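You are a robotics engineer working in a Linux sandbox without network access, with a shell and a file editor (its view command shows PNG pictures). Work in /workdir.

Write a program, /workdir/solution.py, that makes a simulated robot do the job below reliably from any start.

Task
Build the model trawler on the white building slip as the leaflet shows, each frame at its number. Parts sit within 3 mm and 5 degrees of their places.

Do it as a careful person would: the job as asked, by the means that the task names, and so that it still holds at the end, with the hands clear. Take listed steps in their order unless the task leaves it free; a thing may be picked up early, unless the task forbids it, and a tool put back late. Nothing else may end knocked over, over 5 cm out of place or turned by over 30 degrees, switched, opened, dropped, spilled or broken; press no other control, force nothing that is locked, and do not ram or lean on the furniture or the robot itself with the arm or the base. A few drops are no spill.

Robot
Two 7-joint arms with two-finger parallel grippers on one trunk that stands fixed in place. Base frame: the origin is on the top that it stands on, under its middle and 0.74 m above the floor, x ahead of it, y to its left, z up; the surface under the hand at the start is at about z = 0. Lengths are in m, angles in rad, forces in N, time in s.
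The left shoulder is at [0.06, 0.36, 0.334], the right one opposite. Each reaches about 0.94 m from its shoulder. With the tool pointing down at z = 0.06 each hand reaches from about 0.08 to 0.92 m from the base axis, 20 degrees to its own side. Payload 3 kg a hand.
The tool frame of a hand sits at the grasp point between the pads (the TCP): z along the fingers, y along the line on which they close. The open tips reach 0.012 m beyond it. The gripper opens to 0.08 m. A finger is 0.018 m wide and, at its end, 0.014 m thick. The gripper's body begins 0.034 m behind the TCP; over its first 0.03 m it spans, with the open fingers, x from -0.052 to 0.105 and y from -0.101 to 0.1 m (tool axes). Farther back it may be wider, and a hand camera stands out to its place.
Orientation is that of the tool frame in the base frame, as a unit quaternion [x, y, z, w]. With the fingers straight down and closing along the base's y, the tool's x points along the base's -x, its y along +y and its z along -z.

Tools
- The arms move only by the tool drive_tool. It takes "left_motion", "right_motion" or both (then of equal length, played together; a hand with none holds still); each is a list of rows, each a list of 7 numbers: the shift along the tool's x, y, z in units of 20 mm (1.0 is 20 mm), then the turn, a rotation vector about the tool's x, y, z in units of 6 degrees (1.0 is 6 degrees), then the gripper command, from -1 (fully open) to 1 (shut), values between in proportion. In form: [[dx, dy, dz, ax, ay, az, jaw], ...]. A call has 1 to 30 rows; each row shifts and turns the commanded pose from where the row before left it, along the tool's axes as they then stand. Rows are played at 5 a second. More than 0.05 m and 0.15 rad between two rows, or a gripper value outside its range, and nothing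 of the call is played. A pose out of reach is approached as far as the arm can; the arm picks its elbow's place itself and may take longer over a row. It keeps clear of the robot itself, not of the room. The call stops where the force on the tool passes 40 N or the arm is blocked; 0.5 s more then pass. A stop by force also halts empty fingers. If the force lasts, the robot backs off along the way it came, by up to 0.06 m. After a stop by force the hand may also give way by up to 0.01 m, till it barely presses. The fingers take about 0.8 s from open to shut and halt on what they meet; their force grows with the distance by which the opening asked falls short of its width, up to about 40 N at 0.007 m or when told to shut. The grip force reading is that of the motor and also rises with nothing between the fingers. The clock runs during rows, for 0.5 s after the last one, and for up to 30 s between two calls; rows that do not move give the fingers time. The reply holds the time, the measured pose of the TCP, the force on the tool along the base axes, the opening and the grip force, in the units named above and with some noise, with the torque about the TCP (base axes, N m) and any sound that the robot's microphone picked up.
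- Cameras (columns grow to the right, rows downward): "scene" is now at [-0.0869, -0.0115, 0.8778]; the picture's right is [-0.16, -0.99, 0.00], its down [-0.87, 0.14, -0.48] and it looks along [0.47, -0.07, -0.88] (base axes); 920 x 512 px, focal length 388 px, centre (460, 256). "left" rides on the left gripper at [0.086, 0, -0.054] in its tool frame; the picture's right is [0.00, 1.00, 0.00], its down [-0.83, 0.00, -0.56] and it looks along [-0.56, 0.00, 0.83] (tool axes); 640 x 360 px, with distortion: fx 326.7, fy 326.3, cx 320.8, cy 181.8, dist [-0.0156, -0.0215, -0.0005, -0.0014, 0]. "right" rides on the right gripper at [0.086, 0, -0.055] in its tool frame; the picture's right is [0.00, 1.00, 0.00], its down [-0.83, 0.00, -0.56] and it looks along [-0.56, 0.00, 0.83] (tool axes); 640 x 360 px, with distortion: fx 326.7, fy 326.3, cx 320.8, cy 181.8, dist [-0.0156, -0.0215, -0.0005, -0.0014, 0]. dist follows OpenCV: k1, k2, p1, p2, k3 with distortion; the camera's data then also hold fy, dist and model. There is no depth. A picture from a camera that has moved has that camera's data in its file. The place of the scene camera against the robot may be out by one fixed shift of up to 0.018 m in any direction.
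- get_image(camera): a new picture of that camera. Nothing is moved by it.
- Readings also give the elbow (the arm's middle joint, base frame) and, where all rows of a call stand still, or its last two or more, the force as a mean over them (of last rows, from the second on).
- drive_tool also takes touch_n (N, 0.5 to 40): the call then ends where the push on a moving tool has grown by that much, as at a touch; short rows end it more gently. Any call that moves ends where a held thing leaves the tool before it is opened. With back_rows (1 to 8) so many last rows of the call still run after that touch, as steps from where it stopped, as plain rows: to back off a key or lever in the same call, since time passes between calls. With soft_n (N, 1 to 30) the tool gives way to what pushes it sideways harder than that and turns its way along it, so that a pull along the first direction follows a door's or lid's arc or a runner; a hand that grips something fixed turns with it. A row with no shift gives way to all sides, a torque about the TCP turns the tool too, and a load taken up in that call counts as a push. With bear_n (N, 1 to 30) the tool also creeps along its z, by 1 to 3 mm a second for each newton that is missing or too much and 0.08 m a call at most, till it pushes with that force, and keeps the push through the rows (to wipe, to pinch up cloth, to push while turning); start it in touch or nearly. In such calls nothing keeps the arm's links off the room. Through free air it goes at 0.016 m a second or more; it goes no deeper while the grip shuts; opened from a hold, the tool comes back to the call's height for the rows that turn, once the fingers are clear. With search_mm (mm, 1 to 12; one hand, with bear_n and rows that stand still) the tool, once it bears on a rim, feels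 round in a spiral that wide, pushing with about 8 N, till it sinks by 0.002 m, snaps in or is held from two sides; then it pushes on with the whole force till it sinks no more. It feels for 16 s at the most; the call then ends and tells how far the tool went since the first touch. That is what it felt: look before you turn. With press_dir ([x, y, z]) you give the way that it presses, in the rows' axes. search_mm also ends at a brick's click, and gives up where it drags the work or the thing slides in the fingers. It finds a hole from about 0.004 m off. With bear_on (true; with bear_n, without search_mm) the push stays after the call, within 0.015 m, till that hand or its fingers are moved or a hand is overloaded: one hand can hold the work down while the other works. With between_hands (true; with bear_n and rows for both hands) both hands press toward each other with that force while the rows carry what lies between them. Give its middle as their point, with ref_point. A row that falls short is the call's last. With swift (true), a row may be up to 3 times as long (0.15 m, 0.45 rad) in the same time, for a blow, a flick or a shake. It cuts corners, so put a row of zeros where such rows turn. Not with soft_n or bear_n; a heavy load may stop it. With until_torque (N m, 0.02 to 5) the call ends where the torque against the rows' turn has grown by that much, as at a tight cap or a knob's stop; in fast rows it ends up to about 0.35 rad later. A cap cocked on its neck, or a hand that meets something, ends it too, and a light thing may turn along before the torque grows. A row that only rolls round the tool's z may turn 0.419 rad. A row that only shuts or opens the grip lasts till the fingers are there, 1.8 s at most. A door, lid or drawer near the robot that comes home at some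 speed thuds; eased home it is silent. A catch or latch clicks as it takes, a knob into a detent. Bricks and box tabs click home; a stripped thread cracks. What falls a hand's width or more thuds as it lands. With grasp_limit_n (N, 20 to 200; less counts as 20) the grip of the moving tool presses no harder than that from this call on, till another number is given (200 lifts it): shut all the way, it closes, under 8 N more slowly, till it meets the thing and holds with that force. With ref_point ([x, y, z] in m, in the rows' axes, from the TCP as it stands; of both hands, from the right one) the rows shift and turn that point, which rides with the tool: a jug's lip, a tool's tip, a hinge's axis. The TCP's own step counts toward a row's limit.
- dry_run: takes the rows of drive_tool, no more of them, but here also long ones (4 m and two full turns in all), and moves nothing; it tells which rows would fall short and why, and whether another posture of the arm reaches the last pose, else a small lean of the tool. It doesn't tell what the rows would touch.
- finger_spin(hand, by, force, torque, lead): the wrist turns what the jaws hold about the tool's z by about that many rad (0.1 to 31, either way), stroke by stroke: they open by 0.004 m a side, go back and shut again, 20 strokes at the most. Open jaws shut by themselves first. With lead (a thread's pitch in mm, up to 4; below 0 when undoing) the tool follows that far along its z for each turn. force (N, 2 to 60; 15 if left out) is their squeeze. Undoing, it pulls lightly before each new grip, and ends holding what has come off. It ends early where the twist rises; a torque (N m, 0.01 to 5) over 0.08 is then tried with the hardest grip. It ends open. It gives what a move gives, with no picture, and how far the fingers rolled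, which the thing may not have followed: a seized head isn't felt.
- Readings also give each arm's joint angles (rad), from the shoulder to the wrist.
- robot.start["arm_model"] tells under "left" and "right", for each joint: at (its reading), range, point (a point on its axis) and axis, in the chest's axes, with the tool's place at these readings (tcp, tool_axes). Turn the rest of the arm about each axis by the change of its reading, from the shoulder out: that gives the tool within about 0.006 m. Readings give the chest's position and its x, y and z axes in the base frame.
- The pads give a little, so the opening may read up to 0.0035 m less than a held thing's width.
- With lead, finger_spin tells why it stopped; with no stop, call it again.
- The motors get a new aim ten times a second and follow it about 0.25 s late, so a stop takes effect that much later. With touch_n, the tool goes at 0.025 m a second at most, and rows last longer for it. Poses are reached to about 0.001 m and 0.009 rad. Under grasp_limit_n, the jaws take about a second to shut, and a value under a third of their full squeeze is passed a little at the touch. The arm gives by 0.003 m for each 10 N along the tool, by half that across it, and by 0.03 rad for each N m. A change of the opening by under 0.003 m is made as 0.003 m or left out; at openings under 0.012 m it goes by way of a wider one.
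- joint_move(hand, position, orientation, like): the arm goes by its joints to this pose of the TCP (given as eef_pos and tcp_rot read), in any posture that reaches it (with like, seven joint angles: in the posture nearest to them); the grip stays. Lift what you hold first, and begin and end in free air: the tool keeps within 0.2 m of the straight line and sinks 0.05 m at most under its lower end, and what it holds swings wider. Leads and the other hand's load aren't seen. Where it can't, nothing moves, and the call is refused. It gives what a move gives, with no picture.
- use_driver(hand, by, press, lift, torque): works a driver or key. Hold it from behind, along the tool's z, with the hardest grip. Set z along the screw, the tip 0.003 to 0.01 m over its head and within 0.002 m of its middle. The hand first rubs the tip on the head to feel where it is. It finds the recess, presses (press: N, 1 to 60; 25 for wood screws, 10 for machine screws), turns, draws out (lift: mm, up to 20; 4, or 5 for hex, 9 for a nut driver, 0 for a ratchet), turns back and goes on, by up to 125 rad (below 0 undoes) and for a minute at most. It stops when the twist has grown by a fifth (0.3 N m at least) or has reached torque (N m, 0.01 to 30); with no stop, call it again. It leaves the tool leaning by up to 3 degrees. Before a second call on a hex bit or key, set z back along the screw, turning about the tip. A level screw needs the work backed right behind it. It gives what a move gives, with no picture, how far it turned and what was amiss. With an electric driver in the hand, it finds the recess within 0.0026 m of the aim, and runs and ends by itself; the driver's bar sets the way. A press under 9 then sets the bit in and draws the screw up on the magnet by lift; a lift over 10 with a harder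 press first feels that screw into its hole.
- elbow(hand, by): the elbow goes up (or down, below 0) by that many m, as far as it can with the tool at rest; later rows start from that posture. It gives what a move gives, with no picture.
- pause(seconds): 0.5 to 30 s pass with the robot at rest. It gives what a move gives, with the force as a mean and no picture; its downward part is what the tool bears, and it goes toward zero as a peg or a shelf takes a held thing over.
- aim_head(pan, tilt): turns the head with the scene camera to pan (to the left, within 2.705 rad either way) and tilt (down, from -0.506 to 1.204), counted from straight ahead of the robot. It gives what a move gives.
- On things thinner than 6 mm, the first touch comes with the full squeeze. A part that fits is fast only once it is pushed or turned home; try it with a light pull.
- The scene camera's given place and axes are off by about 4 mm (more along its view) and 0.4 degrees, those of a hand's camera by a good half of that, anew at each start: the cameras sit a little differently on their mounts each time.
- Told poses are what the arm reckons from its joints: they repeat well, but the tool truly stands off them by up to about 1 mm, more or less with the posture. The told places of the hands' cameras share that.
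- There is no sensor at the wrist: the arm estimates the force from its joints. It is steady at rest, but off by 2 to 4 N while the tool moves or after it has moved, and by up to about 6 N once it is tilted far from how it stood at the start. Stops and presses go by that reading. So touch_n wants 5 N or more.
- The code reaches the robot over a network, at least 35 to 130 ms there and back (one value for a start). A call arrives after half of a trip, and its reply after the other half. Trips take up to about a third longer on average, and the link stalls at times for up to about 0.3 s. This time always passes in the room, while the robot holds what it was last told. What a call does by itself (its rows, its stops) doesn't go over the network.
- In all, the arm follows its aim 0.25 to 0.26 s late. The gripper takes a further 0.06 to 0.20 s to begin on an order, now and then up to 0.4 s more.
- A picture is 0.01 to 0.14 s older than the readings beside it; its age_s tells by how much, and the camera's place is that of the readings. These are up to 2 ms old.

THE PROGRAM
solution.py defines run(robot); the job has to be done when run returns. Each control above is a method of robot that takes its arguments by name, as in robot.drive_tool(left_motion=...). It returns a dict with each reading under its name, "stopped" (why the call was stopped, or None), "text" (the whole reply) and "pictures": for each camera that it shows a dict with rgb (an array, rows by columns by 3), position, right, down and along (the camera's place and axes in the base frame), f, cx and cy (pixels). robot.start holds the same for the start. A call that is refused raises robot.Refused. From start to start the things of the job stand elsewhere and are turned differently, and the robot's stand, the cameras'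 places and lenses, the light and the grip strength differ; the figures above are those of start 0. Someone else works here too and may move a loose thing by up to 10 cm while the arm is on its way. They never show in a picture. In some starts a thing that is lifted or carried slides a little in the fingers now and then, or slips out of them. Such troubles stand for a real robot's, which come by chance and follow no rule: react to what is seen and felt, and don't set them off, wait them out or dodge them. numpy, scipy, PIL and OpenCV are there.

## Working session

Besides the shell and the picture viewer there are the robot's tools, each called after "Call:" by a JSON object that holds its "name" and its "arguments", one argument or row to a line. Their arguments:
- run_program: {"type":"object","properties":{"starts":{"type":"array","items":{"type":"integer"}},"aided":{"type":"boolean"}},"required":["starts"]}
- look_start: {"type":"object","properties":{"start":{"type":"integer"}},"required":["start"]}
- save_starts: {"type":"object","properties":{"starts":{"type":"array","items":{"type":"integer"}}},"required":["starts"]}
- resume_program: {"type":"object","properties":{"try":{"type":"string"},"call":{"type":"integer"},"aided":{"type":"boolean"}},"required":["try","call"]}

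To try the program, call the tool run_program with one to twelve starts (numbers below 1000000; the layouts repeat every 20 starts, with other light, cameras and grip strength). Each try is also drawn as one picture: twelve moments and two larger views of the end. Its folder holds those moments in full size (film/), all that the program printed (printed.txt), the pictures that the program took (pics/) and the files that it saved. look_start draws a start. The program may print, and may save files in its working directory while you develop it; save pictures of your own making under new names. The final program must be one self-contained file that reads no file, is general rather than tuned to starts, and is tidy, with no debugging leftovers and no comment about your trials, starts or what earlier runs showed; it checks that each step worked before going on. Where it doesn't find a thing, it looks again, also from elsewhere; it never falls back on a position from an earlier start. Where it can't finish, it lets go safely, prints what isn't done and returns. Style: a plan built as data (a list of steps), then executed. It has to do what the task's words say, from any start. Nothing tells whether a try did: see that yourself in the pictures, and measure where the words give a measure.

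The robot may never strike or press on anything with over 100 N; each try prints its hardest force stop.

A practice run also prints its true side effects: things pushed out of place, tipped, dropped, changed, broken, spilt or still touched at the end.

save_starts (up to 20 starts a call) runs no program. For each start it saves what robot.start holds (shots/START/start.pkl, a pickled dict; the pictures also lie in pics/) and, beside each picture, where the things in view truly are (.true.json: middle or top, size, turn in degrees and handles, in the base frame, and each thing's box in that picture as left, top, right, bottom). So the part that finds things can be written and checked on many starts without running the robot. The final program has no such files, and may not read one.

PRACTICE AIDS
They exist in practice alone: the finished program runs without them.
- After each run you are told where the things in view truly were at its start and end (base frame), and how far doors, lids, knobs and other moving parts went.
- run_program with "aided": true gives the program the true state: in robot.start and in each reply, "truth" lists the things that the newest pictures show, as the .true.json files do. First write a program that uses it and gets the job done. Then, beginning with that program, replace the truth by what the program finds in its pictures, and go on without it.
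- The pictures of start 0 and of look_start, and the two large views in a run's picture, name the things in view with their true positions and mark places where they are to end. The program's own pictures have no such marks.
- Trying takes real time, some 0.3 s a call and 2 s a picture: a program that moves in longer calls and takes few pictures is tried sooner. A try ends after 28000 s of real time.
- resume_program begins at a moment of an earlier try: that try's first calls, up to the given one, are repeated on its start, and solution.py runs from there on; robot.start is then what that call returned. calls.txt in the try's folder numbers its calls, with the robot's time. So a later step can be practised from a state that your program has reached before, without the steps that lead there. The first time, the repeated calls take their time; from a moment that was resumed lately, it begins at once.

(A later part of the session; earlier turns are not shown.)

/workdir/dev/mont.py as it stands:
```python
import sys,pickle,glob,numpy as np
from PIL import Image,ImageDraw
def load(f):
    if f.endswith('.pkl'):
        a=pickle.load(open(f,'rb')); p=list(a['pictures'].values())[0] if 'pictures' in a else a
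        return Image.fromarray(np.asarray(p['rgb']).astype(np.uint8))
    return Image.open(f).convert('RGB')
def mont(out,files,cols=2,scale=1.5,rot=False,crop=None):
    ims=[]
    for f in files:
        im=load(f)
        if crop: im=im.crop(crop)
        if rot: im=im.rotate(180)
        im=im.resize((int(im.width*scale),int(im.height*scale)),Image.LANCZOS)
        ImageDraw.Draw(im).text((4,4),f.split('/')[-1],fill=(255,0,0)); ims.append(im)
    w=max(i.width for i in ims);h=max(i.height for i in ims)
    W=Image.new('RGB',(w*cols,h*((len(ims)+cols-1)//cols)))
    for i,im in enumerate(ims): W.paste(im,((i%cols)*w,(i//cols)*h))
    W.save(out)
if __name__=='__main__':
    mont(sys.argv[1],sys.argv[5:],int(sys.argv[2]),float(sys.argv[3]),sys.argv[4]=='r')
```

```bash
cd /workdir; f(){ grep -B$3 -A$4 -m1 -- "$2" runs/009_start$1/printed.txt | sed -E 's/array//g; s/ M \[[^]]*\]//; s/stop stopped in/STOP/; s/stop None//' | cut -c1-170; echo; }; f 2 'DROP lift f4' 6 12; f 13 'DROP lift f6' 6 1; f 15 'DROP lift f3' 6 1; f 13 'MOVED fore' 3 7; f 15 'SLID fore' 7 1; f 7 'blocked' 5 3
```

```text
#101 t=194.5 right grip z=83.6 err [371.7 209.9  83.6] rot [0. 0. 0.] F [-0.3, -0.9, 1.9] w 22.3 g 0.1 
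f1 (([357., 210.,  68.]), -90.0, 0) keel (([357.,  82.,  60.]), -90.0, 0)
#104 t=199.8 right travel z=91.4 err [ 2.4  0.2 -1.1] rot [ 0.16 -0.    0.  ] F [0.1, -1.0, 1.0] w 30.5 g 0.0 
#107 t=202.0 right go z=57.9 err [0.1 0.3 0.4] rot [-0.32 -0.16  0.  ] F [-0.3, 0.1, 1.6] w 30.5 g 0.0 
#108 t=203.2 right grip z=57.5 err [ 417.3 -165.7   57.5] rot [0. 0. 0.] F [-0.3, -0.1, 1.4] w 3.4 g 33.6 
#109 t=204.5 right lift z=86.6 err [  0.    0.3 -12.9] rot [ 0.16 -0.16  0.  ] F [0.2, 1.2, 2.1] w 0.0 g 23.8 STOP row 5 (right hand): the held thing left the tool; the c
!!DROP lift f4
!!SLID f4 drop [ 0.3  0.2 29.1] (([ 417., -180.,   36.]), 0.0, 0) 0.0 23.8
#111 t=205.7 right go z=157.6 err [-0.6  0.3  0.1] rot [ 0.08  0.24 -0.  ] F [-1.2, -0.5, -0.5] w 60.5 g 0.0 
#113 t=210.2 right travel z=168.3 err [ 26.1 -33.6  75.8] rot [-0.41 -0.24  0.  ] F [0.1, -0.8, 1.0] w 30.5 g 0.0 
#116 t=214.5 right go z=57.6 err [-0.5  0.   0.1] rot [ 0.08 -0.08  0.  ] F [1.1, 0.1, 2.1] w 30.5 g 0.0 
#117 t=215.7 right grip z=57.8 err [296.9 374.   57.8] rot [0. 0. 0.] F [1.4, 0.7, 1.9] w 3.4 g 34.0 
#118 t=217.8 right lift z=85.1 err [ -0.2   0.1 -14.7] rot [-0.08  0.08  0.  ] F [-0.1, -0.8, 1.5] w 3.4 g 34.0 
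#119 t=218.6 right travel z=85.2 err [-74.6 324.2 -54.3] rot [ 0.51 -0.25 90.  ] F [0.0, -0.8, 1.5] w 3.4 g 33.5 
#123 t=230.9 right down z=82.1 err [-0.3 -0.5  0.1] rot [0.23 0.23 0.23] F [-2.1, 0.5, 2.0] w 3.4 g 33.9 
#124 t=231.7 right centre z=82.6 err [-0.2  0.3  0.2] rot [-0.34  0.34 -0.34] F [-4.0, -0.5, 0.8] w 3.4 g 34.0 
#125 t=237.3 right grip z=82.4 err [371.9  49.   82.4] rot [0. 0. 0.] F [-2.5, -4.8, 2.2] w 16.1 g 0.0 
f5 (([345.,  52.,  45.]), -90.0, 30) keel (([398., -19., 110.]), -95.0, 3)
#128 t=241.7 right travel z=170.6 err [ 19.6 142.8  78.1] rot [  0.17  -0.34 -59.15] F [-0.9, 0.2, 0.5] w 17.0 g 0.1 STOP row 7 (right hand): the arm was blocked (upper a

#112 t=196.6 left grip z=83.6 err [ 343.2 -150.7   83.6] rot [0. 0. 0.] F [0.3, 0.4, 1.7] w 22.4 g 0.1 
f5 (([ 357., -150.,   62.]), -90.0, 0) keel (([ 357., -117.,   60.]), -90.0, 0)
#115 t=201.4 left travel z=169.8 err [ 0.7  5.2 77.3] rot [ 0.    0.   -1.94] F [0.9, 0.3, 0.5] w 30.4 g 0.0 
#118 t=205.1 left go z=76.4 err [-1.   3.8 18.9] rot [-0.24 -0.4  -0.4 ] F [1.1, 0.1, 1.3] w 30.4 g 0.0 
#119 t=206.3 left grip z=76.3 err [ 356.4 -390.2   76.3] rot [0. 0. 0.] F [1.1, 0.1, 1.4] w 0.0 g 26.9 
#120 t=208.1 left lift z=118.2 err [-0.4  0.8 -0.1] rot [0. 0. 0.] F [0.1, 0.3, 0.6] w 0.0 g 27.0 
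!!DROP lift f6
!!SLID f6 drop [-0.6  0.1 41.9] (([ 357., -380.,   36.]), 0.0, 0) 0.0 27.0

#95 t=160.2 left grip z=84.0 err [344.1  19.8  84. ] rot [0. 0. 0.] F [-0.2, 1.5, -0.5] w 22.4 g 0.1 
f2 (([357.,  20.,  64.]), -90.0, 0) keel (([357., -67.,  60.]), -90.0, 0)
#98 t=165.5 left travel z=91.6 err [-0.1 -0.7 -0.9] rot [-0.08  0.24 -0.08] F [-0.7, 1.0, -1.1] w 30.4 g 0.0 
#101 t=167.9 left go z=57.8 err [0.3 0.5 0.3] rot [-0.    0.32 -0.  ] F [-0.2, 2.1, -0.5] w 30.4 g 0.0 
#102 t=169.2 left grip z=57.8 err [477.6 196.6  57.8] rot [0. 0. 0.] F [-0.8, 1.7, -0.5] w 3.4 g 35.8 
#103 t=170.4 left lift z=84.3 err [  0.2  -0.4 -15.5] rot [0. 0. 0.] F [-0.1, 1.0, -0.5] w 0.0 g 25.1 STOP row 4 (left hand): the held thing left the tool; the commanded 
!!DROP lift f3
!!SLID f3 drop [ 0.4 -0.1 26.5] (([477., 210.,  36.]), 0.0, 0) 0.0 25.1

#187 t=291.9 left grip z=124.7 err [356.9 -49.4 124.7] rot [0. 0. 0.] F [0.5, 0.0, 1.7] w 32.7 g 0.1 
aft deck (([356., -31., 114.]), -90.0, 4) keel (([ 359., -118.,   59.]), -90.0, 4)
#190 t=296.0 left travel z=79.8 err [ 0.3  0.5 -0.2] rot [ 0.2  -0.11 -0.26] F [0.5, 0.7, 2.0] w 47.9 g 0.2 
!!MOVED fore deck (([ 475., -209.,   20.]), -90.0, 0) (([ 473., -145.,   20.]), -90.0, 0)
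#192 t=297.3 left go z=79.9 err [-0.2 -0.3 -0.1] rot [-0.31  0.14  0.27] F [1.5, -0.5, 2.6] w 47.9 g 0.1 
#195 t=299.8 left go z=43.0 err [ 0.2 -0.9 13. ] rot [-0.24 -0.22 -0.09] F [0.7, 0.8, 5.3] w 47.9 g 0.2 STOP row 3 (left hand): the force on the tool changed by as much a
#196 t=301.0 left grip z=43.1 err [ 473.9 -116.    43.1] rot [0. 0. 0.] F [0.6, 0.1, 5.1] w 0.0 g 26.5 
#197 t=302.8 left lift z=84.7 err [-0.7  0.  -0.4] rot [0. 0. 0.] F [1.5, 1.6, 0.9] w 0.0 g 25.7 
!!DROP lift fore deck
!!SLID fore deck drop [-11.6  38.7  40.3] (([ 474., -106.,   20.]), -89.0, 0) 0.0 25.7
#199 t=303.9 left go z=142.7 err [ 0.6 -0.2 -0.4] rot [0.01 0.11 0.11] F [0.9, 1.3, 1.7] w 59.7 g 0.0 

#185 t=283.0 right grip z=124.2 err [356.4  -0.4 124.2] rot [0. 0. 0.] F [0.0, 1.2, 0.3] w 32.8 g 0.0 
aft deck (([355.,  17., 114.]), -90.0, 4) keel (([359., -67.,  59.]), -90.0, 4)
#188 t=287.2 right travel z=79.6 err [-0.4 -0.2 -0.4] rot [ 0.09  0.25 -0.24] F [1.6, 0.4, -0.9] w 47.8 g 0.1 
#191 t=289.8 right go z=30.0 err [-0.8  0.3  0. ] rot [-0.1  -0.22  0.13] F [1.1, 0.1, -0.5] w 47.8 g 0.0 
#192 t=291.3 right grip z=30.0 err [ 474.7 -129.4   30. ] rot [0. 0. 0.] F [1.2, 0.3, -0.5] w 37.1 g 35.9 
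#193 t=292.9 right lift z=69.5 err [-0.4  0.  -2.5] rot [0. 0. 0.] F [2.5, 1.2, -2.2] w 3.2 g 0.0 STOP row 6 (right hand): the held thing left the tool; the commanded pos
#194 t=295.3 right travel z=120.9 err [-0.4 -0.4 -0.1] rot [0.24 0.01 0.09] F [0.9, 0.8, -0.8] w 0.0 g 27.5 
!!SLID fore deck hover [-136.2  -15.1   59.5] (([ 475., -159.,   20.]), -90.0, 0) 0.0 27.5
!!DROP carry fore deck (([ 475., -159.,   20.]), -90.0, 0)

#6 t=14.3 left travel z=140.1 err [ 0.   0.2 -0.2] rot [-0.35 -0.13 -0.08] F [-1.2, 0.1, 0.9] w 80.2 g 0.0 
#8 t=18.9 left travel z=183.4 err [ 0.3 -0.9  0.2] rot [ 0.28 -0.12  0.13] F [-1.4, 1.8, -0.7] w 80.2 g 0.1 
#10 t=21.3 left travel z=137.2 err [ 0.   0.  -0.1] rot [-0.32  0.16  0.16] F [-2.5, 0.2, 0.3] w 80.2 g 0.0 
#12 t=25.9 left travel z=158.8 err [ 0.1  0.2 -0.3] rot [ 0.15 -0.15 -0.21] F [-1.0, -0.8, 1.3] w 80.2 g 0.1 
#14 t=31.4 left travel z=620.1 err [1.4 0.1 0.1] rot [0.09 0.21 0.08] F [-1.0, 0.5, 0.8] w 80.2 g 0.1 
#15 t=34.3 right travel z=459.5 err [-19.1 -42.1 180.7] rot [ 10.23  -2.23 -23.92] F [-0.7, 3.5, -1.3] w 80.2 g 0.0 STOP row 8 (right hand): the arm was blocked (forearm 
#17 t=38.1 right travel z=280.2 err [-0.1  0.   0.1] rot [0.02 0.29 0.11] F [-0.3, 0.6, -0.1] w 80.2 g 0.1 
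#19 t=41.1 right travel z=139.6 err [ 0.5 -0.1 -0.7] rot [ 0.11 -0.24 -0.01] F [1.1, -0.6, 0.1] w 80.2 g 0.0 
#21 t=45.6 right travel z=183.0 err [-0.3  0.1 -0.2] rot [-0.38 -0.02 -0.08] F [0.6, 0.8, 1.2] w 80.2 g 0.0 
```

```bash
cd /workdir; cat > dev/q.py <<'EOF'
import pickle,glob,sys,numpy as np
for f in sorted(glob.glob(sys.argv[1]+'/*.pkl'))[int(sys.argv[2]):int(sys.argv[3])]:
    a=pickle.load(open(f,'rb')); h=f.split('/')[-1].split('_')[1]; s=a['state']
    print(f.split('/')[-1][:-4],np.round(np.array(s[h+'_eef_pos'])*1000).astype(int),np.round(s[h+'_joint angles'],2),np.round(np.array(s[h+'_elbow'])*1000).astype(int))
EOF
python3 dev/q.py runs/009_start2 0 34; python3 dev/q.py runs/009_start15 42 60 | grep -i wh
```

```text
000_left_over [370 327 279] [ 0.26 -0.64  0.01  2.82 -0.37  1.09 -1.1 ] [-59 391 636]
001_left_over [368 130 280] [ 0.24 -0.21  0.29  2.4   0.27  1.35  0.39] [ 66 334 660]
002_left_cal [333  99 141] [ 0.3  -0.07  0.44  2.71  0.25  0.64  0.52] [ 98 311 655]
003_left_cal [340  60 183] [ 0.44  0.12  0.52  2.33 -0.4   1.25 -0.36] [142 276 639]
004_left_cal [340 128 138] [ 0.4  -0.14  0.32  2.84  0.1   0.44 -0.94] [ 80 323 658]
005_left_cal [332  99 158] [ 0.37 -0.22  0.38  2.9  -0.7   0.24 -1.73] [ 55 329 659]
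006_right_over [ 371 -327  279] [ 0.36 -0.63 -0.08  2.8  -0.43  1.12 -1.05] [ -51 -409  637]
007_right_over [ 367 -130  280] [ 0.35 -0.21  0.18  2.41  0.26  1.33  0.41] [  67 -342  660]
008_right_cal [333 100 140] [0.62 0.32 0.39 2.21 0.04 0.74 0.96] [ 182 -235  610]
009_right_cal [339 140 183] [ 0.74  0.63  0.5   1.6  -0.47  1.58 -0.19] [ 214 -165  546]
010_right_cal [340  73 138] [ 0.4   0.27  0.58  2.34 -0.27  0.58 -0.38] [ 182 -259  620]
011_right_cal [332 100 159] [ 0.42  0.25  0.65  2.33 -0.86  0.61 -1.38] [ 170 -256  623]
012_left_plywood keel_pre [270  92 104] [ 0.27 -0.08  0.69  2.91  0.15  0.3  -0.76] [ 84 299 654]
013_left_plywood keel_hover [357  91  92] [ 0.02  0.14  0.66  2.72 -0.27  0.32 -0.64] [168 308 638]
014_left_plywood keel_done [357  91 124] [-0.03 -0.    0.77  2.73  0.    0.41 -0.84] [121 305 650]
015_left_f2_pre [ 299 -194   93] [ 0.56  0.63  0.62  1.99 -0.57  0.7  -0.03] [239 192 549]
016_left_f2_hover [342 170 137] [-0.07 -0.25  0.76  2.9   0.39  0.46 -2.82] [ 44 302 655]
017_left_f2_done [343 169 134] [-0.1  -0.24  0.8   2.9   0.41  0.44 -2.83] [ 47 299 655]
018_left_f3_pre [477 347  92] [-0.71  0.19  0.68  2.66 -0.34  0.36 -1.29] [187 401 632]
019_left_f3_hover [344 130 139] [-0.16 -0.21  0.92  2.82  0.37  0.48 -2.72] [ 55 293 654]
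020_left_f3_done [344 130 134] [-0.18 -0.18  0.94  2.83  0.34  0.44 -2.7 ] [ 62 293 654]
021_left_f7_pre [418 346  92] [-0.88  0.04  0.9   2.85 -0.11  0.27 -1.46] [150 369 648]
022_left_f7_hover [344 -31 137] [-0.15  0.33  1.05  2.44 -0.51  0.6  -1.84] [209 310 620]
023_left_f7_done [343 -31 134] [-0.13  0.33  1.03  2.44 -0.52  0.59 -1.83] [211 309 619]
024_right_f1_pre [357 374  93] [ 0.94  1.21  0.52  0.85 -0.52  1.18 -0.22] [216 -77 379]
025_right_f1_hover [371 210 128] [ 0.75  0.59  0.35  1.82 -0.28  0.78  1.24] [ 217 -175  553]
026_right_f1_done [370 211 134] [ 0.74  0.59  0.37  1.81 -0.29  0.8   1.25] [ 218 -177  554]
027_right_f4_pre [ 420 -166   91] [ 0.07  0.14  0.39  2.7  -0.16  0.32 -0.96] [ 176 -320  637]
028_right_f4_drop [ 417 -165   87] [ 0.09  0.15  0.37  2.7  -0.2   0.3  -0.93] [ 180 -319  635]
029_right_f4_drop2 [ 417 -165  158] [ 0.07 -0.09  0.44  2.7   0.07  0.53 -1.12] [ 102 -322  656]
030_right_f5_pre [324 340 168] [ 0.89  0.87  0.47  1.25 -0.41  1.11 -0.17] [ 212 -111  481]
031_right_f5_hover [297 374  85] [ 0.7   1.38  1.13  1.04 -1.17  1.3   0.07] [254 -99 361]
032_right_f5_done [372  51 133] [-0.37  0.82  1.29  2.26 -1.05  0.93  1.61] [ 318 -374  534]
033_right_f6_pre [377 -23 171] [-0.74  0.79  1.53  2.44 -1.03  0.99  0.99] [ 284 -451  554]
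050_right_wh_a [ 335 -427  144] [-0.07 -0.39 -0.17  3.04 -0.43  0.58 -0.9 ] [  15 -371  657]
051_right_wh_b [ 344 -426  193] [ 0.55 -0.94 -0.98  3.03 -1.12  0.97 -1.71] [ -98 -538  557]
052_right_trawler wheelhouse_pre [ 339 -421  138] [ 0.64 -0.66 -1.16  3.   -1.02  0.73 -1.37] [ -29 -521  604]
053_right_trawler wheelhouse_drop [ 339 -421  116] [ 0.59 -0.42 -1.09  3.02 -0.88  0.48 -1.45] [  24 -472  639]
054_right_trawler wheelhouse_drop2 [ 340 -421  174] [ 0.48 -0.73 -0.92  3.01 -0.83  0.82 -1.47] [ -64 -499  602]
```

```bash
cd /workdir/dev; python3 mont.py a.png 4 0.72 r $(for s in 5 7 13 15; do ls ../runs/009_start$s/*_over.pkl; done) ../runs/009_start{2,9}/00[17]*_over.pkl
```

```text
(no output)
```

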